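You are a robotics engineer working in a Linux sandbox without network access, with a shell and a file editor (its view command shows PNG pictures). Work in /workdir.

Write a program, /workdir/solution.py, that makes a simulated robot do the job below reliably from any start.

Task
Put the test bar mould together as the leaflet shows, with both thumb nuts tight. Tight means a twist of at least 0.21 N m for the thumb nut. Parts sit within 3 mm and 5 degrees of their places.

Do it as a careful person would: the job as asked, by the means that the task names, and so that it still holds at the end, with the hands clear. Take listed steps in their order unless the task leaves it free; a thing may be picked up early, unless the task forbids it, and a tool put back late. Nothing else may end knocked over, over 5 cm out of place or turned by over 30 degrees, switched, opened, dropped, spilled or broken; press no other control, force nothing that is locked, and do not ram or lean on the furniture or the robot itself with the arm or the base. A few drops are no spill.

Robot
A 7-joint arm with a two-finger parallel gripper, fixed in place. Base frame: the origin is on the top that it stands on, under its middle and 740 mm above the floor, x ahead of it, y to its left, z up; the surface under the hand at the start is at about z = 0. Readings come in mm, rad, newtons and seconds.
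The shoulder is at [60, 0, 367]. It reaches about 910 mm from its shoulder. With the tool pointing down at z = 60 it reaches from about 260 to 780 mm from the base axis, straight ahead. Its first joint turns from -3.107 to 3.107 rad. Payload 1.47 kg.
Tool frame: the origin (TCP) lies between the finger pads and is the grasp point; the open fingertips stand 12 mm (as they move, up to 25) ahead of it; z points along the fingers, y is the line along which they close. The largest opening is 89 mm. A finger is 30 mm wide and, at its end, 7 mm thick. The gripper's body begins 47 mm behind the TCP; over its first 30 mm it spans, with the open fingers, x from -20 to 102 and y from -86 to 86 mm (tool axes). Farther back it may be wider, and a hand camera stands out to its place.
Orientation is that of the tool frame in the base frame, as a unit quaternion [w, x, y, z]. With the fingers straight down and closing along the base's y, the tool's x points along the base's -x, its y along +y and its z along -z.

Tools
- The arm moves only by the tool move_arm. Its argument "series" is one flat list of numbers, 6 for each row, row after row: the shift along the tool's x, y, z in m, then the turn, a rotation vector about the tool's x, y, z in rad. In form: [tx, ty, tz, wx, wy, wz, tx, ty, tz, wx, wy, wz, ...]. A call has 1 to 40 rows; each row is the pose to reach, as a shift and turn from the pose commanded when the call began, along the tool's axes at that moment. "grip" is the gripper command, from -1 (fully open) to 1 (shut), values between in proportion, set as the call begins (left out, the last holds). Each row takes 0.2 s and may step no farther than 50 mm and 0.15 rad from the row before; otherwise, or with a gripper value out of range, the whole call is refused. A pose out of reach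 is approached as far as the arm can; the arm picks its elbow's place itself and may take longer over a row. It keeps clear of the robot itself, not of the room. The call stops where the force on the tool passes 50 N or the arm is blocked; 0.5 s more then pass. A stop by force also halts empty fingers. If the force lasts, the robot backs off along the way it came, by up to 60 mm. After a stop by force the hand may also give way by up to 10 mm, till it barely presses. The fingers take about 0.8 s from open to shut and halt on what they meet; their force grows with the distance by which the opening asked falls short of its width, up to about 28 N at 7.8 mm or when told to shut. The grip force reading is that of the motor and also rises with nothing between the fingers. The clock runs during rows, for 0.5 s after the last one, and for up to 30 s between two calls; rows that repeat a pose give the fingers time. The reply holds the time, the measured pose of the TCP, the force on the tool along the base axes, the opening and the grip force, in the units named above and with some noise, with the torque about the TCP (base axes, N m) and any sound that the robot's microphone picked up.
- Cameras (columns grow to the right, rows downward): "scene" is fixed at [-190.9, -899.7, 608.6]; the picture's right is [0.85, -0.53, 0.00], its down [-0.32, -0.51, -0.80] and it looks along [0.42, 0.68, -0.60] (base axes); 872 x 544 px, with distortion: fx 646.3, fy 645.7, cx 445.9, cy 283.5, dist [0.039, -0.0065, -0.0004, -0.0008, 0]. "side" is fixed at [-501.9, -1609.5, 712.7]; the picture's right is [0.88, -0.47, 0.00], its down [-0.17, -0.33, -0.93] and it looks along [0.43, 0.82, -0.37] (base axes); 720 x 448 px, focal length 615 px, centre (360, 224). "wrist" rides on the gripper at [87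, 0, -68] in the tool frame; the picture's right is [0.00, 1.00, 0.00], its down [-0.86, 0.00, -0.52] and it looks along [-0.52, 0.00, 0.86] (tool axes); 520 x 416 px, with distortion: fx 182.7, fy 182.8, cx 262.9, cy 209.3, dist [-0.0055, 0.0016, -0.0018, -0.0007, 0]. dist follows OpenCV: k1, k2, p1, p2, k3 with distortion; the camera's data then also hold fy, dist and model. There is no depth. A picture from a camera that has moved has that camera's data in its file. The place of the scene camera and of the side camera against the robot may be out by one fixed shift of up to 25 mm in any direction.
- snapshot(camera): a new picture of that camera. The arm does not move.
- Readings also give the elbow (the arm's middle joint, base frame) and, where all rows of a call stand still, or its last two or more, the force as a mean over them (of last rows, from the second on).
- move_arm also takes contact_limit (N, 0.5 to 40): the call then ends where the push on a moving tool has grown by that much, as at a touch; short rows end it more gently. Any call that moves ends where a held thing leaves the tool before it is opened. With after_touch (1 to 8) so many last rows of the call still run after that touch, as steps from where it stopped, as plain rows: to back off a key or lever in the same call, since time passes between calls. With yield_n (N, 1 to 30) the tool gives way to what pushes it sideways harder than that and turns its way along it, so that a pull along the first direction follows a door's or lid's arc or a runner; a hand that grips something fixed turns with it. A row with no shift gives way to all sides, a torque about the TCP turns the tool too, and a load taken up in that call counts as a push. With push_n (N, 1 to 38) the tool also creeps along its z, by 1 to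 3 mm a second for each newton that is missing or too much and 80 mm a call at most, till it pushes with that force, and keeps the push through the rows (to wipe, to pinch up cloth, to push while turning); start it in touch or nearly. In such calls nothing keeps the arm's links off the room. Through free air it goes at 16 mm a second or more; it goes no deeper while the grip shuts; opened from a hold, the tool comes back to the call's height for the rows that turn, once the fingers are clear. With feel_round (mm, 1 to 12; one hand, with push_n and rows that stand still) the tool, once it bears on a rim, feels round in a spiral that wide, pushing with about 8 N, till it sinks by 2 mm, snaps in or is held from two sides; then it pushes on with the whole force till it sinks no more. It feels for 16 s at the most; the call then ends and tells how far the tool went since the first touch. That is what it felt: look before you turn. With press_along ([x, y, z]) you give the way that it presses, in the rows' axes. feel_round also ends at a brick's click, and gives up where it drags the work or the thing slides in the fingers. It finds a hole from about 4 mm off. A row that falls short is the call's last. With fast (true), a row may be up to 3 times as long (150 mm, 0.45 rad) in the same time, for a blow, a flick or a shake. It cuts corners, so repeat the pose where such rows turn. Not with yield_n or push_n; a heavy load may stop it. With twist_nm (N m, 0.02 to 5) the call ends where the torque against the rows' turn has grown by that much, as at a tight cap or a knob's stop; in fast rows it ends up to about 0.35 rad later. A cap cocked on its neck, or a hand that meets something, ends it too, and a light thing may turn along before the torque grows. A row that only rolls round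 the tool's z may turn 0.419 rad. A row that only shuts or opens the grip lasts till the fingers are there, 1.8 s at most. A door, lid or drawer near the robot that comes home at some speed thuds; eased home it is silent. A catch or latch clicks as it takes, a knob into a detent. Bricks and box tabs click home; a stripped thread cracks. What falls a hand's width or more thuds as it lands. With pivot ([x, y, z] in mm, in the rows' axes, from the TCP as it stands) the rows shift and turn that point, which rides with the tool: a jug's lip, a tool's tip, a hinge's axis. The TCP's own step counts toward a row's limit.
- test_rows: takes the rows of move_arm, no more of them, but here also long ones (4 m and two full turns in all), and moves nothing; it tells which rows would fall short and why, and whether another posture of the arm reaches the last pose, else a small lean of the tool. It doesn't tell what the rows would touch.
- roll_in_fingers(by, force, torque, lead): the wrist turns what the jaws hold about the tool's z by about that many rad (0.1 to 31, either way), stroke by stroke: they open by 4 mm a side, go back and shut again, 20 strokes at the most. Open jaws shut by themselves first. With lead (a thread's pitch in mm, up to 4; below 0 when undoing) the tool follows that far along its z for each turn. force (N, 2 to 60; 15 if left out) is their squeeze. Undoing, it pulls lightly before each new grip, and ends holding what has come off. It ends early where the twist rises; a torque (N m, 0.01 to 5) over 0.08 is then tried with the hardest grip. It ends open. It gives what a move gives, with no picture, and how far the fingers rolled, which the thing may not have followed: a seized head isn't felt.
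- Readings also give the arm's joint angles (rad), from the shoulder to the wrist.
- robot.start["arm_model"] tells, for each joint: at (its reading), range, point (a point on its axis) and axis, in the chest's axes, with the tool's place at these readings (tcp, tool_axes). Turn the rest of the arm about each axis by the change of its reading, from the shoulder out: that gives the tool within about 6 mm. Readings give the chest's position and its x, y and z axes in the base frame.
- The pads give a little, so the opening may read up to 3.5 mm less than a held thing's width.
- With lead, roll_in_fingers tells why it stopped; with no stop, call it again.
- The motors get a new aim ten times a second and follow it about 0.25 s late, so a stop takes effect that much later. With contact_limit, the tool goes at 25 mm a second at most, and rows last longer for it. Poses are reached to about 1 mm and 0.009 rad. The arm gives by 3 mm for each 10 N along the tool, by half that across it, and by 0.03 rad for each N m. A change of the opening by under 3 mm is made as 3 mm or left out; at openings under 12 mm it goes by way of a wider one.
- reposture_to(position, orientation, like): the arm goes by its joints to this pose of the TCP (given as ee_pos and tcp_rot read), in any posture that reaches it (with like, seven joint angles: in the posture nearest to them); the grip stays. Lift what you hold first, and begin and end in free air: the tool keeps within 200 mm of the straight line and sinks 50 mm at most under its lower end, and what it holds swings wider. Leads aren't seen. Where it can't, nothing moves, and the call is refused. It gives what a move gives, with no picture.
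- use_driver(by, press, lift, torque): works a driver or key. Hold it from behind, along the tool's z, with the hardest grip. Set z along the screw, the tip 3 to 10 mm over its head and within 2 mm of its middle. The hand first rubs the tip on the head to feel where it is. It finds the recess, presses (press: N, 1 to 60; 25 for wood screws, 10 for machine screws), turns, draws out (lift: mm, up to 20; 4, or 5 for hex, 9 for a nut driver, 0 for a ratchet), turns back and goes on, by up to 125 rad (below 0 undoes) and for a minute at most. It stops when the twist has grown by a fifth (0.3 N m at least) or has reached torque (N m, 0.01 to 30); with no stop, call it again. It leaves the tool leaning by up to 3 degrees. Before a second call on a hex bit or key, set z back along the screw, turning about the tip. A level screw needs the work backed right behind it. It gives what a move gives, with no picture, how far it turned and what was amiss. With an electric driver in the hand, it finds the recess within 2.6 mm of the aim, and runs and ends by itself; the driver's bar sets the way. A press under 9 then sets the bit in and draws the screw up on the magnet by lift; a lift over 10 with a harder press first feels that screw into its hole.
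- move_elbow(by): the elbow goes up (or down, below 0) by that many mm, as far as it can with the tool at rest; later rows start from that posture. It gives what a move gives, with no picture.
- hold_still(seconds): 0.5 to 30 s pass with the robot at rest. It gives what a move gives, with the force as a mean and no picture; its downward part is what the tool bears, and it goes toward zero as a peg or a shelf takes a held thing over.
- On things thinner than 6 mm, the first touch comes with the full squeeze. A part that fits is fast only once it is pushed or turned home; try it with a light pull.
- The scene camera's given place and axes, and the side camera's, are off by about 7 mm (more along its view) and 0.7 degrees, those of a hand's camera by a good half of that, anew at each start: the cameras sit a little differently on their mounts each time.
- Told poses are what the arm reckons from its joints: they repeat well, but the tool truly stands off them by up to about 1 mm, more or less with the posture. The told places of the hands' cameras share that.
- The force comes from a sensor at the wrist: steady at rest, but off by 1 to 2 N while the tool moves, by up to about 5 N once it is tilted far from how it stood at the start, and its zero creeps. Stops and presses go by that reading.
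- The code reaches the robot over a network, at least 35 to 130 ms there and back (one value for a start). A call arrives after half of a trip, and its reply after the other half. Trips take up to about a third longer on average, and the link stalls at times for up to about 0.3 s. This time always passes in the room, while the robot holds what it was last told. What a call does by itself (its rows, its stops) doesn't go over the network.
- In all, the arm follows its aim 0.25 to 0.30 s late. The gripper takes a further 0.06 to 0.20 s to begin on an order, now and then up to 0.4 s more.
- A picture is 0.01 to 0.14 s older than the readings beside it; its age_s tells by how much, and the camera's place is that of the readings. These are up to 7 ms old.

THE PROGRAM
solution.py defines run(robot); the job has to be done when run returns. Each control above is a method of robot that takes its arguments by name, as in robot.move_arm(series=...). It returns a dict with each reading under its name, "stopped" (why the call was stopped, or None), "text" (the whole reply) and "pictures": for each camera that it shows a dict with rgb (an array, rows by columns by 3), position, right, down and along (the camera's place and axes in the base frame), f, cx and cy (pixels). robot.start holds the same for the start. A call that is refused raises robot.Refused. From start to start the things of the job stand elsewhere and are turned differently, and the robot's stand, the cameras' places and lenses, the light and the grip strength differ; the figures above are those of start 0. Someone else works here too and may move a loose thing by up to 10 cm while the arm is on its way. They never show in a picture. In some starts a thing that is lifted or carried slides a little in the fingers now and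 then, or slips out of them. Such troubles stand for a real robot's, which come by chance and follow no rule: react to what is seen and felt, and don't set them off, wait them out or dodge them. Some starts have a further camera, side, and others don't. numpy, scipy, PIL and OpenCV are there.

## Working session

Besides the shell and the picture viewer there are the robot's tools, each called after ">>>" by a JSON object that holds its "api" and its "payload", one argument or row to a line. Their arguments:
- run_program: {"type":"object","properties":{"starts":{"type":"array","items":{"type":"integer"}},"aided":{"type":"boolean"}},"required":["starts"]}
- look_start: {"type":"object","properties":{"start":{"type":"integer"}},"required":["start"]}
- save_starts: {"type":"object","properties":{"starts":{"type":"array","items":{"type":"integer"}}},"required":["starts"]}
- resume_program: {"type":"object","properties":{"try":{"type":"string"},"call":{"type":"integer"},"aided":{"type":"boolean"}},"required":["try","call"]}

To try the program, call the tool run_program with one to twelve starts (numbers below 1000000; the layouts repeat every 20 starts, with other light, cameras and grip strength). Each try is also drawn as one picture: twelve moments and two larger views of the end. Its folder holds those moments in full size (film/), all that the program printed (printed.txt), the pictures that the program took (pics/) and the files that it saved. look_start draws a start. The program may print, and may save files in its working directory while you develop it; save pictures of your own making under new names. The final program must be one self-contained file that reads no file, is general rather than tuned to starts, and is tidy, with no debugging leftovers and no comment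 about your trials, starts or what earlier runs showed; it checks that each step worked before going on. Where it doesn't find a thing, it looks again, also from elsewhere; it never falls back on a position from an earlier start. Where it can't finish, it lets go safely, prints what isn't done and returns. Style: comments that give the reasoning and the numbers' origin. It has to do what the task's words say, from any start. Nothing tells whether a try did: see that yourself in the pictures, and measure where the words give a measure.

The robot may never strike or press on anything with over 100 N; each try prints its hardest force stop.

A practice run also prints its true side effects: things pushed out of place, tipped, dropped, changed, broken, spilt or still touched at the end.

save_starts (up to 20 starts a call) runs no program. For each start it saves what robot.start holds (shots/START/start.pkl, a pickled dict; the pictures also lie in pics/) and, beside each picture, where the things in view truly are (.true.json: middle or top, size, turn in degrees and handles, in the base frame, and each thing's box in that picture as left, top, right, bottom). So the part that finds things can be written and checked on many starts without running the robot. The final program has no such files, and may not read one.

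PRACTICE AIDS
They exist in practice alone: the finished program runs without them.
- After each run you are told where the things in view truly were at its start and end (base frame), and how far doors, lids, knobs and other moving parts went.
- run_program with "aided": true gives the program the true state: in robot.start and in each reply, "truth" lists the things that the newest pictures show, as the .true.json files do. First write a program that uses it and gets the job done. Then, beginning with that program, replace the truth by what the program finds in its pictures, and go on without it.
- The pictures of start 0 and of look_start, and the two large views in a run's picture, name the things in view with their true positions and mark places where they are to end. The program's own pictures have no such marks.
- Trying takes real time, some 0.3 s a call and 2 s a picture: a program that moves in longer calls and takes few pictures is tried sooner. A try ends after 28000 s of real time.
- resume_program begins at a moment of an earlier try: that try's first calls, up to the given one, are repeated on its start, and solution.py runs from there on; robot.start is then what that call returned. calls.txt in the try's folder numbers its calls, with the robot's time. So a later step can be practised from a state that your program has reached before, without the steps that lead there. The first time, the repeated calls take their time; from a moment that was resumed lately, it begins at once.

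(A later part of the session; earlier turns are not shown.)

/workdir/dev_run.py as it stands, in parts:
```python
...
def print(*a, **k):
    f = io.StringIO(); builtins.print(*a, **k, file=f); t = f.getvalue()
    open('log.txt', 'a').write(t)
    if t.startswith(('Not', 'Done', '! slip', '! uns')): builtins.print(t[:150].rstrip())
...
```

>>> {"api": "run_program", "payload": {
  "starts": [278,274,265,260,263,267,269,271,272,276,277,279]
}}

```text
start 278: the program ran to its end; ended at 1025 s after 723 calls; force stops 0; side effects: none; picture: runs/061_start278/film.png
truly, at the start (base frame, mm): slotted end bar middle [235.0, -92.0, 11.0], turned -96.0 degrees; clamp strap middle [264.0, 77.0, 5.0], turned -95.0 degrees; slotted end bar middle [285.0, 9.0, 11.0], turned -94.0 degrees; clamp strap middle [234.0, 144.0, 5.0], turned -86.0 degrees; divider strip middle [136.0, -499.0, 23.0], turned -79.0 degrees; divider strip middle [168.0, -493.0, 23.0], turned -79.0 degrees; divider strip middle [199.0, -486.0, 23.0], turned -79.0 degrees; divider strip middle [230.0, -480.0, 23.0], turned -79.0 degrees; divider strip middle [262.0, -473.0, 23.0], turned -79.0 degrees; stop block middle [153.0, -601.0, 19.0], turned -89.0 degrees; stop block middle [236.0, -637.0, 19.0], turned -117.0 degrees; stop block middle [193.0, -630.0, 19.0], turned -112.0 degrees; thumb nut middle [179.0, -687.0, 9.0], turned -80.0 degrees; thumb nut middle [377.0, -561.0, 9.0], turned -86.0 degrees; divider holder middle [199.0, -486.0, 10.0], turned -79.0 degrees; mould base plate middle [240.0, -250.0, 33.0], turned -90.0 degrees
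truly, at the end (base frame, mm): slotted end bar middle [240.0, -327.0, 29.0], turned -90.0 degrees; clamp strap middle [240.0, -173.0, 45.0], turned -90.0 degrees; slotted end bar middle [240.0, -172.0, 29.0], turned 90.0 degrees; clamp strap middle [240.0, -327.0, 45.0], turned -90.0 degrees; divider strip middle [266.0, -249.0, 29.0], turned -90.0 degrees; divider strip middle [292.0, -251.0, 29.0], turned 90.0 degrees; divider strip middle [240.0, -249.0, 29.0], turned -90.0 degrees; divider strip middle [214.0, -251.0, 29.0], turned -90.0 degrees; divider strip middle [188.0, -250.0, 29.0], turned 90.0 degrees; stop block middle [226.0, -265.0, 37.0], turned -180.0 degrees; stop block middle [252.0, -240.0, 37.0], turned -90.0 degrees; stop block middle [201.0, -291.0, 37.0], turned 90.0 degrees; thumb nut middle [240.0, -327.0, 59.0], turned -158.0 degrees; thumb nut middle [239.0, -173.0, 59.0], turned 95.0 degrees; mould base plate middle [240.0, -250.0, 33.0], turned -90.0 degrees; divider holder middle [199.0, -486.0, 10.0], turned -78.0 degrees
Trying again: the part has left the fingers
Trying again: the part has left the fingers
Done: the mould is together and both thumb nuts are tight.

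start 274: the program ran to its end; ended at 1065 s after 758 calls; force stops 0; side effects: none; picture: runs/061_start274/film.png
truly, at the start (base frame, mm): slotted end bar middle [212.0, 110.0, 11.0], turned -85.0 degrees; clamp strap middle [107.0, 272.0, 5.0], turned -91.0 degrees; slotted end bar middle [334.0, 211.0, 11.0], turned -87.0 degrees; clamp strap middle [279.0, 382.0, 5.0], turned -71.0 degrees; divider strip middle [97.0, -271.0, 23.0], turned -107.0 degrees; divider strip middle [128.0, -280.0, 23.0], turned -107.0 degrees; divider strip middle [158.0, -289.0, 23.0], turned -107.0 degrees; divider strip middle [189.0, -299.0, 23.0], turned -107.0 degrees; divider strip middle [220.0, -308.0, 23.0], turned -107.0 degrees; stop block middle [258.0, -451.0, 19.0], turned -131.0 degrees; stop block middle [286.0, -330.0, 19.0], turned -93.0 degrees; stop block middle [301.0, -440.0, 19.0], turned -67.0 degrees; thumb nut middle [173.0, -459.0, 9.0], turned -99.0 degrees; thumb nut middle [348.0, -448.0, 9.0], turned -67.0 degrees; leaflet middle [471.0, -172.0, 133.0], turned -94.0 degrees; mould base plate middle [240.0, -50.0, 33.0], turned -90.0 degrees
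truly, at the end (base frame, mm): slotted end bar middle [240.0, 27.0, 29.0], turned 90.0 degrees; clamp strap middle [241.0, 27.0, 45.0], turned -90.0 degrees; slotted end bar middle [240.0, -128.0, 29.0], turned -90.0 degrees; clamp strap middle [239.0, -127.0, 45.0], turned -90.0 degrees; divider strip middle [188.0, -51.0, 29.0], turned -90.0 degrees; divider strip middle [214.0, -51.0, 29.0], turned -90.0 degrees; divider strip middle [241.0, -51.0, 29.0], turned -90.0 degrees; divider strip middle [267.0, -51.0, 29.0], turned -90.0 degrees; divider strip middle [293.0, -51.0, 29.0], turned -90.0 degrees; stop block middle [226.0, -66.0, 37.0], turned -180.0 degrees; stop block middle [202.0, -90.0, 37.0], turned 0.0 degrees; stop block middle [253.0, -41.0, 37.0], turned -90.0 degrees; thumb nut middle [240.0, 27.0, 59.0], turned -51.0 degrees; thumb nut middle [240.0, -127.0, 59.0], turned -63.0 degrees; mould base plate middle [240.0, -50.0, 33.0], turned -90.0 degrees; leaflet middle [471.0, -172.0, 133.0], turned -94.0 degrees
Trying again: a part is no longer where it was
Trying again: the stop block did not go in
Done: the mould is together and both thumb nuts are tight.

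start 265: the program ran to its end; ended at 1112 s after 786 calls; force stops 0; side effects: none; picture: runs/061_start265/film.png
truly, at the start (base frame, mm): slotted end bar middle [692.0, -320.0, 11.0], turned -180.0 degrees; clamp strap middle [758.0, -130.0, 5.0], turned 150.0 degrees; slotted end bar middle [775.0, -309.0, 11.0], turned -173.0 degrees; clamp strap middle [870.0, -105.0, 5.0], turned 162.0 degrees; divider strip middle [322.0, -263.0, 23.0], turned -164.0 degrees; divider strip middle [331.0, -294.0, 23.0], turned -164.0 degrees; divider strip middle [340.0, -325.0, 23.0], turned -164.0 degrees; divider strip middle [348.0, -355.0, 23.0], turned -164.0 degrees; divider strip middle [357.0, -386.0, 23.0], turned -164.0 degrees; stop block middle [185.0, -157.0, 19.0], turned -176.0 degrees; stop block middle [281.0, -157.0, 19.0], turned -169.0 degrees; stop block middle [192.0, -231.0, 19.0], turned 173.0 degrees; thumb nut middle [93.0, -315.0, 9.0], turned -156.0 degrees; thumb nut middle [118.0, -237.0, 9.0], turned 158.0 degrees; mould base plate middle [550.0, -240.0, 33.0], turned 180.0 degrees
truly, at the end (base frame, mm): slotted end bar middle [473.0, -240.0, 29.0], turned -180.0 degrees; clamp strap middle [474.0, -241.0, 45.0], turned 180.0 degrees; slotted end bar middle [628.0, -240.0, 29.0], turned 0.0 degrees; clamp strap middle [627.0, -240.0, 45.0], turned -180.0 degrees; divider strip middle [551.0, -189.0, 29.0], turned 180.0 degrees; divider strip middle [550.0, -215.0, 29.0], turned 180.0 degrees; divider strip middle [551.0, -240.0, 29.0], turned 0.0 degrees; divider strip middle [551.0, -266.0, 29.0], turned 0.0 degrees; divider strip middle [551.0, -292.0, 29.0], turned 180.0 degrees; stop block middle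 [560.0, -253.0, 37.0], turned -90.0 degrees; stop block middle [535.0, -227.0, 37.0], turned 0.0 degrees; stop block middle [511.0, -202.0, 37.0], turned -90.0 degrees; thumb nut middle [473.0, -240.0, 59.0], turned 91.0 degrees; thumb nut middle [627.0, -240.0, 59.0], turned 176.0 degrees; mould base plate middle [550.0, -240.0, 33.0], turned 180.0 degrees; divider holder middle [340.0, -325.0, 10.0], turned -164.0 degrees
Trying again: the part has left the fingers
Trying again: the part has left the fingers
Trying again: a part is no longer where it was
Done: the mould is together and both thumb nuts are tight.

start 260: the program ran to its end; ended at 938 s after 632 calls; force stops 0; side effects: none; picture: runs/061_start260/film.png
truly, at the start (base frame, mm): slotted end bar middle [190.0, -66.0, 11.0], turned -88.0 degrees; clamp strap middle [366.0, 59.0, 5.0], turned -90.0 degrees; slotted end bar middle [243.0, -5.0, 11.0], turned -89.0 degrees; clamp strap middle [321.0, 147.0, 5.0], turned -98.0 degrees; divider strip middle [261.0, -468.0, 23.0], turned -82.0 degrees; divider strip middle [293.0, -463.0, 23.0], turned -82.0 degrees; divider strip middle [325.0, -459.0, 23.0], turned -82.0 degrees; divider strip middle [356.0, -454.0, 23.0], turned -82.0 degrees; divider strip middle [388.0, -450.0, 23.0], turned -82.0 degrees; stop block middle [199.0, -500.0, 19.0], turned -119.0 degrees; stop block middle [139.0, -530.0, 19.0], turned -117.0 degrees; stop block middle [241.0, -569.0, 19.0], turned -57.0 degrees; thumb nut middle [195.0, -652.0, 9.0], turned -110.0 degrees; thumb nut middle [356.0, -587.0, 9.0], turned -82.0 degrees; mould base plate middle [240.0, -250.0, 33.0], turned -90.0 degrees; divider holder middle [325.0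, -459.0, 10.0], turned -82.0 degrees
truly, at the end (base frame, mm): slotted end bar middle [240.0, -173.0, 29.0], turned 90.0 degrees; clamp strap middle [240.0, -328.0, 45.0], turned -90.0 degrees; slotted end bar middle [240.0, -328.0, 29.0], turned -90.0 degrees; clamp strap middle [240.0, -173.0, 45.0], turned -90.0 degrees; divider strip middle [267.0, -251.0, 29.0], turned -90.0 degrees; divider strip middle [240.0, -251.0, 29.0], turned -90.0 degrees; divider strip middle [214.0, -251.0, 29.0], turned -90.0 degrees; divider strip middle [293.0, -251.0, 29.0], turned 90.0 degrees; divider strip middle [188.0, -251.0, 29.0], turned 90.0 degrees; stop block middle [200.0, -290.0, 37.0], turned -180.0 degrees; stop block middle [252.0, -239.0, 37.0], turned -180.0 degrees; stop block middle [226.0, -265.0, 37.0], turned -180.0 degrees; thumb nut middle [240.0, -327.0, 59.0], turned -67.0 degrees; thumb nut middle [240.0, -173.0, 59.0], turned -51.0 degrees; mould base plate middle [240.0, -250.0, 33.0], turned -90.0 degrees; divider holder middle [324.0, -459.0, 10.0], turned -82.0 degrees
Done: the mould is together and both thumb nuts are tight.

start 263: the program ran to its end; ended at 898 s after 644 calls; force stops 0; side effects: none; picture: runs/061_start263/film.png
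truly, at the start (base frame, mm): slotted end bar middle [205.0, -95.0, 11.0], turned -96.0 degrees; clamp strap middle [249.0, 45.0, 5.0], turned -97.0 degrees; slotted end bar middle [262.0, -30.0, 11.0], turned -86.0 degrees; clamp strap middle [200.0, 140.0, 5.0], turned -59.0 degrees; divider strip middle [229.0, -492.0, 23.0], turned -92.0 degrees; divider strip middle [261.0, -493.0, 23.0], turned -92.0 degrees; divider strip middle [293.0, -494.0, 23.0], turned -92.0 degrees; divider strip middle [325.0, -495.0, 23.0], turned -92.0 degrees; divider strip middle [357.0, -496.0, 23.0], turned -92.0 degrees; stop block middle [104.0, -627.0, 19.0], turned -83.0 degrees; stop block middle [184.0, -642.0, 19.0], turned -68.0 degrees; stop block middle [407.0, -574.0, 19.0], turned -53.0 degrees; thumb nut middle [317.0, -651.0, 9.0], turned -65.0 degrees; thumb nut middle [159.0, -550.0, 9.0], turned -100.0 degrees; divider holder middle [293.0, -494.0, 10.0], turned -92.0 degrees; mould base plate middle [240.0, -250.0, 33.0], turned -90.0 degrees
truly, at the end (base frame, mm): slotted end bar middle [241.0, -172.0, 29.0], turned 90.0 degrees; clamp strap middle [241.0, -173.0, 45.0], turned -90.0 degrees; slotted end bar middle [240.0, -328.0, 29.0], turned -90.0 degrees; clamp strap middle [240.0, -327.0, 45.0], turned -90.0 degrees; divider strip middle [189.0, -251.0, 29.0], turned 90.0 degrees; divider strip middle [241.0, -249.0, 29.0], turned -90.0 degrees; divider strip middle [267.0, -251.0, 29.0], turned -90.0 degrees; divider strip middle [293.0, -251.0, 29.0], turned 90.0 degrees; divider strip middle [215.0, -251.0, 29.0], turned 90.0 degrees; stop block middle [228.0, -265.0, 37.0], turned 0.0 degrees; stop block middle [201.0, -290.0, 37.0], turned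 90.0 degrees; stop block middle [254.0, -239.0, 37.0], turned 0.0 degrees; thumb nut middle [240.0, -173.0, 59.0], turned 63.0 degrees; thumb nut middle [240.0, -327.0, 59.0], turned 83.0 degrees; mould base plate middle [240.0, -250.0, 33.0], turned -90.0 degrees; leaflet middle [586.0, -114.0, 133.0], turned -94.0 degrees
Done: the mould is together and both thumb nuts are tight.

start 267: the program ran to its end; ended at 1056 s after 717 calls; force stops 0; side effects: none; picture: runs/061_start267/film.png
truly, at the start (base frame, mm): slotted end bar middle [201.0, 229.0, 11.0], turned -85.0 degrees; clamp strap middle [236.0, 371.0, 5.0], turned -82.0 degrees; slotted end bar middle [204.0, 306.0, 11.0], turned -86.0 degrees; clamp strap middle [165.0, 439.0, 5.0], turned -96.0 degrees; divider strip middle [247.0, -137.0, 23.0], turned -130.0 degrees; divider strip middle [272.0, -157.0, 23.0], turned -130.0 degrees; divider strip middle [296.0, -178.0, 23.0], turned -130.0 degrees; divider strip middle [321.0, -198.0, 23.0], turned -130.0 degrees; divider strip middle [345.0, -219.0, 23.0], turned -130.0 degrees; stop block middle [134.0, -262.0, 19.0], turned -124.0 degrees; stop block middle [121.0, -318.0, 19.0], turned -93.0 degrees; stop block middle [187.0, -319.0, 19.0], turned -94.0 degrees; thumb nut middle [107.0, -372.0, 9.0], turned -114.0 degrees; thumb nut middle [224.0, -405.0, 9.0], turned -64.0 degrees; leaflet middle [514.0, -75.0, 133.0], turned -91.0 degrees; divider holder middle [296.0, -178.0, 10.0], turned -130.0 degrees
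truly, at the end (base frame, mm): slotted end bar middle [240.0, -27.0, 29.0], turned -89.0 degrees; clamp strap middle [240.0, 127.0, 45.0], turned -90.0 degrees; slotted end bar middle [239.0, 127.0, 29.0], turned 90.0 degrees; clamp strap middle [240.0, -27.0, 45.0], turned -90.0 degrees; divider strip middle [292.0, 51.0, 29.0], turned -90.0 degrees; divider strip middle [267.0, 51.0, 29.0], turned -90.0 degrees; divider strip middle [240.0, 50.0, 29.0], turned -90.0 degrees; divider strip middle [215.0, 50.0, 29.0], turned -90.0 degrees; divider strip middle [188.0, 51.0, 29.0], turned -90.0 degrees; stop block middle [253.0, 60.0, 37.0], turned -90.0 degrees; stop block middle [201.0, 10.0, 37.0], turned 1.0 degrees; stop block middle [227.0, 35.0, 37.0], turned 0.0 degrees; thumb nut middle [240.0, -27.0, 59.0], turned -51.0 degrees; thumb nut middle [239.0, 127.0, 59.0], turned -6.0 degrees; mould base plate middle [239.0, 50.0, 33.0], turned -90.0 degrees; divider holder middle [296.0, -178.0, 10.0], turned -130.0 degrees
Trying again: the fingers did not get to the clamp strap
Done: the mould is together and both thumb nuts are tight.

start 269: the program ran to its end; ended at 988 s after 681 calls; force stops 0; side effects: none; picture: runs/061_start269/film.png
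truly, at the start (base frame, mm): slotted end bar middle [225.0, 16.0, 11.0], turned -78.0 degrees; clamp strap middle [201.0, 165.0, 5.0], turned -92.0 degrees; slotted end bar middle [267.0, 99.0, 11.0], turned -95.0 degrees; clamp strap middle [195.0, 273.0, 5.0], turned -72.0 degrees; divider strip middle [105.0, -347.0, 23.0], turned -101.0 degrees; divider strip middle [137.0, -353.0, 23.0], turned -101.0 degrees; divider strip middle [168.0, -359.0, 23.0], turned -101.0 degrees; divider strip middle [200.0, -365.0, 23.0], turned -101.0 degrees; divider strip middle [231.0, -371.0, 23.0], turned -101.0 degrees; stop block middle [238.0, -547.0, 19.0], turned -109.0 degrees; stop block middle [181.0, -476.0, 19.0], turned -77.0 degrees; stop block middle [352.0, -477.0, 19.0], turned -70.0 degrees; thumb nut middle [166.0, -603.0, 9.0], turned -61.0 degrees; thumb nut middle [298.0, -608.0, 9.0], turned -89.0 degrees; divider holder middle [168.0, -359.0, 10.0], turned -101.0 degrees; mould base plate middle [240.0, -150.0, 33.0], turned -90.0 degrees
truly, at the end (base frame, mm): slotted end bar middle [241.0, -73.0, 29.0], turned 90.0 degrees; clamp strap middle [239.0, -73.0, 45.0], turned -90.0 degrees; slotted end bar middle [240.0, -228.0, 29.0], turned -90.0 degrees; clamp strap middle [240.0, -227.0, 45.0], turned -90.0 degrees; divider strip middle [214.0, -150.0, 29.0], turned -90.0 degrees; divider strip middle [188.0, -151.0, 29.0], turned -90.0 degrees; divider strip middle [240.0, -151.0, 29.0], turned -90.0 degrees; divider strip middle [267.0, -150.0, 29.0], turned -90.0 degrees; divider strip middle [293.0, -151.0, 29.0], turned -90.0 degrees; stop block middle [253.0, -141.0, 37.0], turned -90.0 degrees; stop block middle [227.0, -166.0,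 37.0], turned -90.0 degrees; stop block middle [201.0, -191.0, 37.0], turned -90.0 degrees; thumb nut middle [240.0, -227.0, 59.0], turned -130.0 degrees; thumb nut middle [240.0, -73.0, 59.0], turned 96.0 degrees; mould base plate middle [240.0, -150.0, 33.0], turned -90.0 degrees; leaflet middle [541.0, -96.0, 133.0], turned -71.0 degrees
Trying again: the fingers did not get to the end bar
Done: the mould is together and both thumb nuts are tight.

start 271: the program ran to its end; ended at 6511 s after 3522 calls; force stops 0; side effects: none; picture: runs/061_start271/film.png
truly, at the start (base frame, mm): slotted end bar middle [612.0, -341.0, 11.0], turned 135.0 degrees; clamp strap middle [804.0, -366.0, 5.0], turned 129.0 degrees; slotted end bar middle [757.0, -298.0, 11.0], turned 121.0 degrees; clamp strap middle [704.0, -504.0, 5.0], turned 108.0 degrees; divider strip middle [411.0, 13.0, 23.0], turned 120.0 degrees; divider strip middle [384.0, -3.0, 23.0], turned 120.0 degrees; divider strip middle [356.0, -19.0, 23.0], turned 120.0 degrees; divider strip middle [328.0, -35.0, 23.0], turned 120.0 degrees; divider strip middle [301.0, -51.0, 23.0], turned 120.0 degrees; stop block middle [379.0, 149.0, 19.0], turned 107.0 degrees; stop block middle [243.0, 81.0, 19.0], turned 99.0 degrees; stop block middle [207.0, -25.0, 19.0], turned -174.0 degrees; thumb nut middle [291.0, 204.0, 9.0], turned 152.0 degrees; thumb nut middle [164.0, 52.0, 9.0], turned 140.0 degrees; mould base plate middle [502.0, -205.0, 33.0], turned 135.0 degrees; divider holder middle [356.0, -19.0, 10.0], turned 120.0 degrees
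truly, at the end (base frame, mm): slotted end bar middle [447.0, -150.0, 29.0], turned 135.0 degrees; clamp strap middle [448.0, -151.0, 45.0], turned 135.0 degrees; slotted end bar middle [557.0, -260.0, 29.0], turned -45.0 degrees; clamp strap middle [778.0, -568.0, 5.0], turned 99.0 degrees; divider strip middle [484.0, -224.0, 29.0], turned -45.0 degrees; divider strip middle [502.0, -206.0, 29.0], turned -45.0 degrees; divider strip middle [465.0, -242.0, 29.0], turned 135.0 degrees; divider strip middle [521.0, -187.0, 29.0], turned -45.0 degrees; divider strip middle [538.0, -168.0, 29.0], turned 135.0 degrees; stop block middle [500.0, -221.0, 37.0], turned -135.0 degrees; stop block middle [500.0, -186.0, 37.0], turned -45.0 degrees; stop block middle [501.0, -150.0, 37.0], turned 135.0 degrees; thumb nut middle [291.0, 204.0, 9.0], turned 152.0 degrees; thumb nut middle [164.0, 52.0, 9.0], turned 140.0 degrees; divider holder middle [356.0, -19.0, 10.0], turned 120.0 degrees
Trying again: the part has left the fingers
Trying again: the fingers can't get at the clamp strap
Trying again: the fingers can't get at the clamp strap
Trying again: the fingers can't get at the clamp strap
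Trying again: the fingers can't get at the clamp strap
Trying again: the fingers can't get at the clamp strap
Trying again: no clamp strap was found
Trying again: no clamp strap was found
Trying again: no clamp strap was found
Trying again: the fingers can't get at the clamp strap
Trying again: no clamp strap was found
Trying again: no clamp strap was found
Trying again: no clamp strap was found
Not done: the clamp straps, thumb nuts (it went wrong twelve times).

start 272: the program ran to its end; ended at 928 s after 641 calls; force stops 0; side effects: none; picture: runs/061_start272/film.png
truly, at the start (base frame, mm): slotted end bar middle [307.0, -80.0, 11.0], turned -80.0 degrees; clamp strap middle [228.0, 64.0, 5.0], turned -91.0 degrees; slotted end bar middle [267.0, 12.0, 11.0], turned -89.0 degrees; clamp strap middle [228.0, 156.0, 5.0], turned -113.0 degrees; divider strip middle [281.0, -464.0, 23.0], turned -89.0 degrees; divider strip middle [313.0, -464.0, 23.0], turned -89.0 degrees; divider strip middle [345.0, -463.0, 23.0], turned -89.0 degrees; divider strip middle [377.0, -463.0, 23.0], turned -89.0 degrees; divider strip middle [409.0, -462.0, 23.0], turned -89.0 degrees; stop block middle [75.0, -561.0, 19.0], turned -87.0 degrees; stop block middle [219.0, -478.0, 19.0], turned -116.0 degrees; stop block middle [206.0, -620.0, 19.0], turned -107.0 degrees; thumb nut middle [91.0, -696.0, 9.0], turned -118.0 degrees; thumb nut middle [334.0, -681.0, 9.0], turned -104.0 degrees; divider holder middle [345.0, -463.0, 10.0], turned -89.0 degrees; mould base plate middle [240.0, -250.0, 33.0], turned -90.0 degrees
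truly, at the end (base frame, mm): slotted end bar middle [241.0, -172.0, 29.0], turned 90.0 degrees; clamp strap middle [241.0, -327.0, 45.0], turned -90.0 degrees; slotted end bar middle [240.0, -328.0, 29.0], turned -90.0 degrees; clamp strap middle [240.0, -173.0, 45.0], turned -90.0 degrees; divider strip middle [267.0, -250.0, 29.0], turned -90.0 degrees; divider strip middle [240.0, -250.0, 29.0], turned -90.0 degrees; divider strip middle [214.0, -251.0, 29.0], turned 90.0 degrees; divider strip middle [188.0, -251.0, 29.0], turned 90.0 degrees; divider strip middle [293.0, -251.0, 29.0], turned 90.0 degrees; stop block middle [202.0, -291.0, 37.0], turned 0.0 degrees; stop block middle [227.0, -265.0, 37.0], turned -180.0 degrees; stop block middle [253.0, -240.0, 37.0], turned 90.0 degrees; thumb nut middle [240.0, -173.0, 59.0], turned 32.0 degrees; thumb nut middle [240.0, -327.0, 59.0], turned -121.0 degrees; mould base plate middle [240.0, -250.0, 33.0], turned -90.0 degrees; divider holder middle [345.0, -463.0, 10.0], turned -89.0 degrees
Done: the mould is together and both thumb nuts are tight.

start 276: the program ran to its end; ended at 959 s after 701 calls; force stops 0; side effects: none; picture: runs/061_start276/film.png
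truly, at the start (base frame, mm): slotted end bar middle [186.0, 210.0, 11.0], turned -100.0 degrees; clamp strap middle [244.0, 368.0, 5.0], turned -84.0 degrees; slotted end bar middle [173.0, 302.0, 11.0], turned -87.0 degrees; clamp strap middle [125.0, 461.0, 5.0], turned -80.0 degrees; divider strip middle [208.0, -174.0, 23.0], turned -80.0 degrees; divider strip middle [239.0, -168.0, 23.0], turned -80.0 degrees; divider strip middle [271.0, -163.0, 23.0], turned -80.0 degrees; divider strip middle [302.0, -157.0, 23.0], turned -80.0 degrees; divider strip middle [334.0, -151.0, 23.0], turned -80.0 degrees; stop block middle [75.0, -310.0, 19.0], turned -69.0 degrees; stop block middle [302.0, -260.0, 19.0], turned -110.0 degrees; stop block middle [196.0, -326.0, 19.0], turned -114.0 degrees; thumb nut middle [139.0, -250.0, 9.0], turned -84.0 degrees; thumb nut middle [143.0, -376.0, 9.0], turned -71.0 degrees; leaflet middle [571.0, -70.0, 133.0], turned -98.0 degrees; divider holder middle [271.0, -163.0, 10.0], turned -80.0 degrees
truly, at the end (base frame, mm): slotted end bar middle [239.0, 128.0, 29.0], turned 90.0 degrees; clamp strap middle [239.0, -26.0, 45.0], turned -90.0 degrees; slotted end bar middle [240.0, -26.0, 29.0], turned -90.0 degrees; clamp strap middle [239.0, 128.0, 45.0], turned -90.0 degrees; divider strip middle [265.0, 51.0, 29.0], turned 90.0 degrees; divider strip middle [213.0, 50.0, 29.0], turned 90.0 degrees; divider strip middle [239.0, 51.0, 29.0], turned 90.0 degrees; divider strip middle [292.0, 51.0, 29.0], turned 90.0 degrees; divider strip middle [188.0, 51.0, 29.0], turned 90.0 degrees; stop block middle [226.0, 36.0, 37.0], turned 0.0 degrees; stop block middle [201.0, 10.0, 37.0], turned -89.0 degrees; stop block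 middle [252.0, 61.0, 37.0], turned -90.0 degrees; thumb nut middle [239.0, 127.0, 59.0], turned -30.0 degrees; thumb nut middle [240.0, -27.0, 59.0], turned -13.0 degrees; mould base plate middle [240.0, 50.0, 33.0], turned -90.0 degrees; divider holder middle [271.0, -163.0, 10.0], turned -80.0 degrees
Done: the mould is together and both thumb nuts are tight.

start 277: the program ran to its end; ended at 1077 s after 721 calls; force stops 0; side effects: none; picture: runs/061_start277/film.png
truly, at the start (base frame, mm): slotted end bar middle [241.0, 296.0, 11.0], turned -97.0 degrees; clamp strap middle [239.0, 465.0, 5.0], turned -97.0 degrees; slotted end bar middle [235.0, 386.0, 11.0], turned -101.0 degrees; clamp strap middle [110.0, 551.0, 5.0], turned -80.0 degrees; divider strip middle [175.0, -78.0, 23.0], turned -72.0 degrees; divider strip middle [206.0, -68.0, 23.0], turned -72.0 degrees; divider strip middle [236.0, -58.0, 23.0], turned -72.0 degrees; divider strip middle [266.0, -48.0, 23.0], turned -72.0 degrees; divider strip middle [297.0, -38.0, 23.0], turned -72.0 degrees; stop block middle [83.0, -157.0, 19.0], turned -128.0 degrees; stop block middle [241.0, -202.0, 19.0], turned -91.0 degrees; stop block middle [287.0, -175.0, 19.0], turned -93.0 degrees; thumb nut middle [74.0, -269.0, 9.0], turned -125.0 degrees; thumb nut middle [259.0, -248.0, 9.0], turned -91.0 degrees; leaflet middle [495.0, 130.0, 133.0], turned -81.0 degrees; mould base plate middle [240.0, 150.0, 33.0], turned -90.0 degrees
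truly, at the end (base frame, mm): slotted end bar middle [239.0, 228.0, 29.0], turned 90.0 degrees; clamp strap middle [240.0, 228.0, 45.0], turned 90.0 degrees; slotted end bar middle [240.0, 72.0, 29.0], turned -90.0 degrees; clamp strap middle [240.0, 73.0, 45.0], turned -90.0 degrees; divider strip middle [292.0, 151.0, 29.0], turned 90.0 degrees; divider strip middle [266.0, 149.0, 29.0], turned 90.0 degrees; divider strip middle [240.0, 149.0, 29.0], turned 90.0 degrees; divider strip middle [214.0, 150.0, 29.0], turned 90.0 degrees; divider strip middle [188.0, 151.0, 29.0], turned 90.0 degrees; stop block middle [253.0, 160.0, 37.0], turned -90.0 degrees; stop block middle [227.0, 136.0, 37.0], turned -90.0 degrees; stop block middle [201.0, 110.0, 37.0], turned -90.0 degrees; thumb nut middle [240.0, 227.0, 59.0], turned 72.0 degrees; thumb nut middle [240.0, 73.0, 59.0], turned -49.0 degrees; mould base plate middle [240.0, 150.0, 33.0], turned -90.0 degrees; leaflet middle [495.0, 130.0, 133.0], turned -81.0 degrees
Trying again: a part is no longer where it was
Done: the mould is together and both thumb nuts are tight.

start 279: the program ran to its end; ended at 1110 s after 711 calls; force stops 0; side effects: none; picture: runs/061_start279/film.png
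truly, at the start (base frame, mm): slotted end bar middle [636.0, -307.0, 11.0], turned 147.0 degrees; clamp strap middle [785.0, -387.0, 5.0], turned 134.0 degrees; slotted end bar middle [777.0, -284.0, 11.0], turned 120.0 degrees; clamp strap middle [654.0, -540.0, 5.0], turned 104.0 degrees; divider strip middle [395.0, 57.0, 23.0], turned 155.0 degrees; divider strip middle [382.0, 28.0, 23.0], turned 155.0 degrees; divider strip middle [369.0, -1.0, 23.0], turned 155.0 degrees; divider strip middle [355.0, -30.0, 23.0], turned 155.0 degrees; divider strip middle [342.0, -59.0, 23.0], turned 155.0 degrees; stop block middle [429.0, 129.0, 19.0], turned 160.0 degrees; stop block middle [205.0, 46.0, 19.0], turned 147.0 degrees; stop block middle [288.0, -107.0, 19.0], turned 117.0 degrees; thumb nut middle [229.0, 163.0, 9.0], turned 136.0 degrees; thumb nut middle [293.0, 174.0, 9.0], turned 108.0 degrees; mould base plate middle [502.0, -205.0, 33.0], turned 135.0 degrees; leaflet middle [329.0, -379.0, 133.0], turned 131.0 degrees
truly, at the end (base frame, mm): slotted end bar middle [447.0, -151.0, 29.0], turned 135.0 degrees; clamp strap middle [557.0, -260.0, 45.0], turned 135.0 degrees; slotted end bar middle [557.0, -260.0, 29.0], turned -45.0 degrees; clamp strap middle [448.0, -151.0, 45.0], turned -45.0 degrees; divider strip middle [538.0, -168.0, 29.0], turned -45.0 degrees; divider strip middle [520.0, -187.0, 29.0], turned 135.0 degrees; divider strip middle [503.0, -206.0, 29.0], turned -45.0 degrees; divider strip middle [484.0, -224.0, 29.0], turned -45.0 degrees; divider strip middle [466.0, -243.0, 29.0], turned 135.0 degrees; stop block middle [500.0, -222.0, 37.0], turned -135.0 degrees; stop block middle [502.0, -149.0, 37.0], turned 135.0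 degrees; stop block middle [500.0, -186.0, 37.0], turned 45.0 degrees; thumb nut middle [557.0, -260.0, 59.0], turned 19.0 degrees; thumb nut middle [448.0, -151.0, 59.0], turned 22.0 degrees; mould base plate middle [502.0, -205.0, 33.0], turned 135.0 degrees; leaflet middle [329.0, -379.0, 133.0], turned 131.0 degrees
Done: the mould is together and both thumb nuts are tight.
```

```bash
cd /workdir; cmp solution.py bak/release_061.py && echo same; grep -c "#dev\|open(" solution.py; python -c "import math;print(math.hypot(778-60,568),math.dist((704,-504),(778,-568)))"
```

```text
same
0
915.5042326499644 97.83659846908007
```

View /workdir/runs/061_start271/film.png

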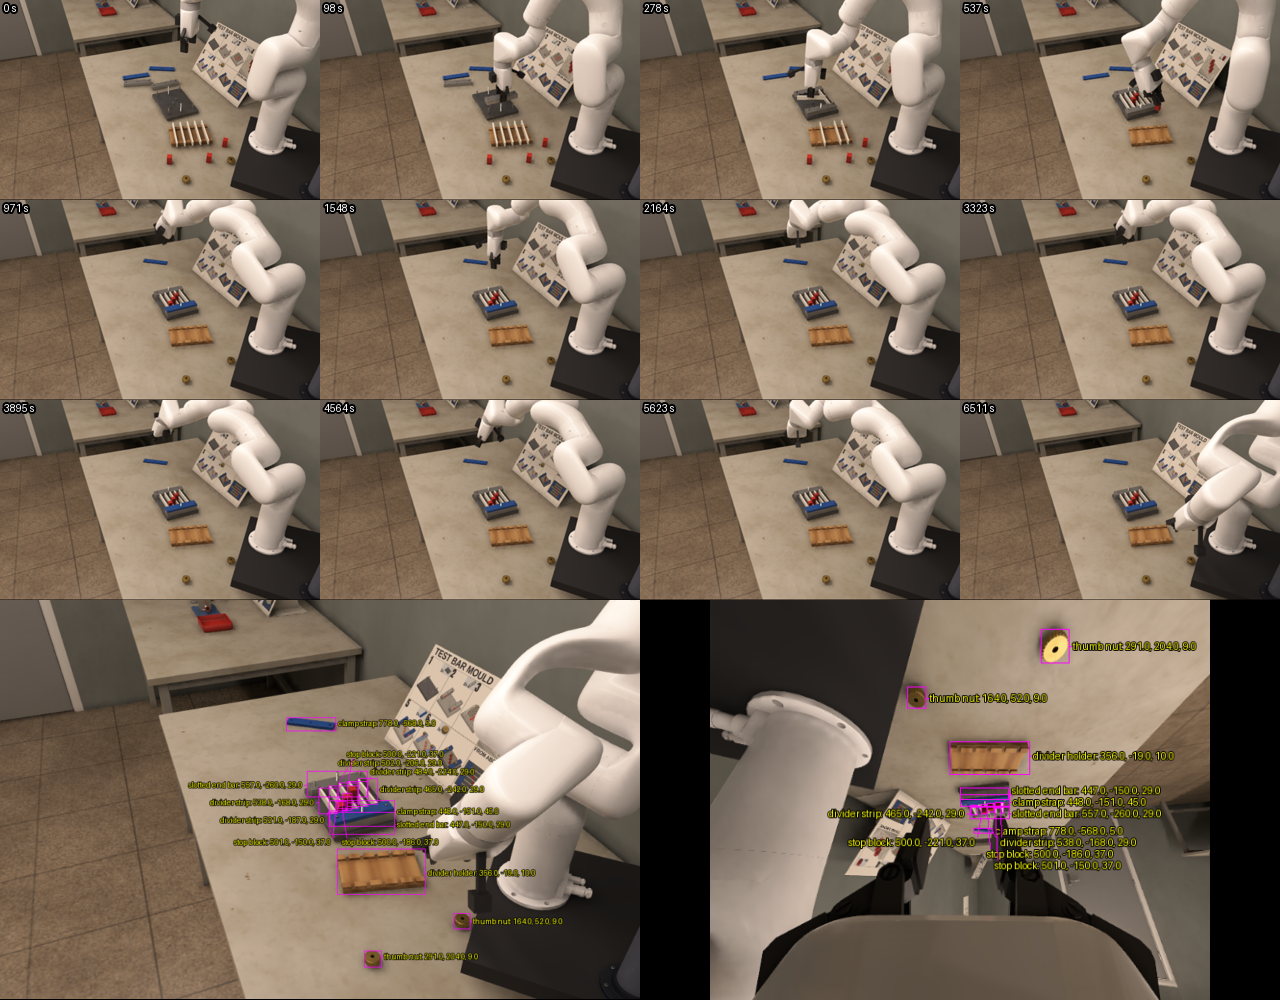

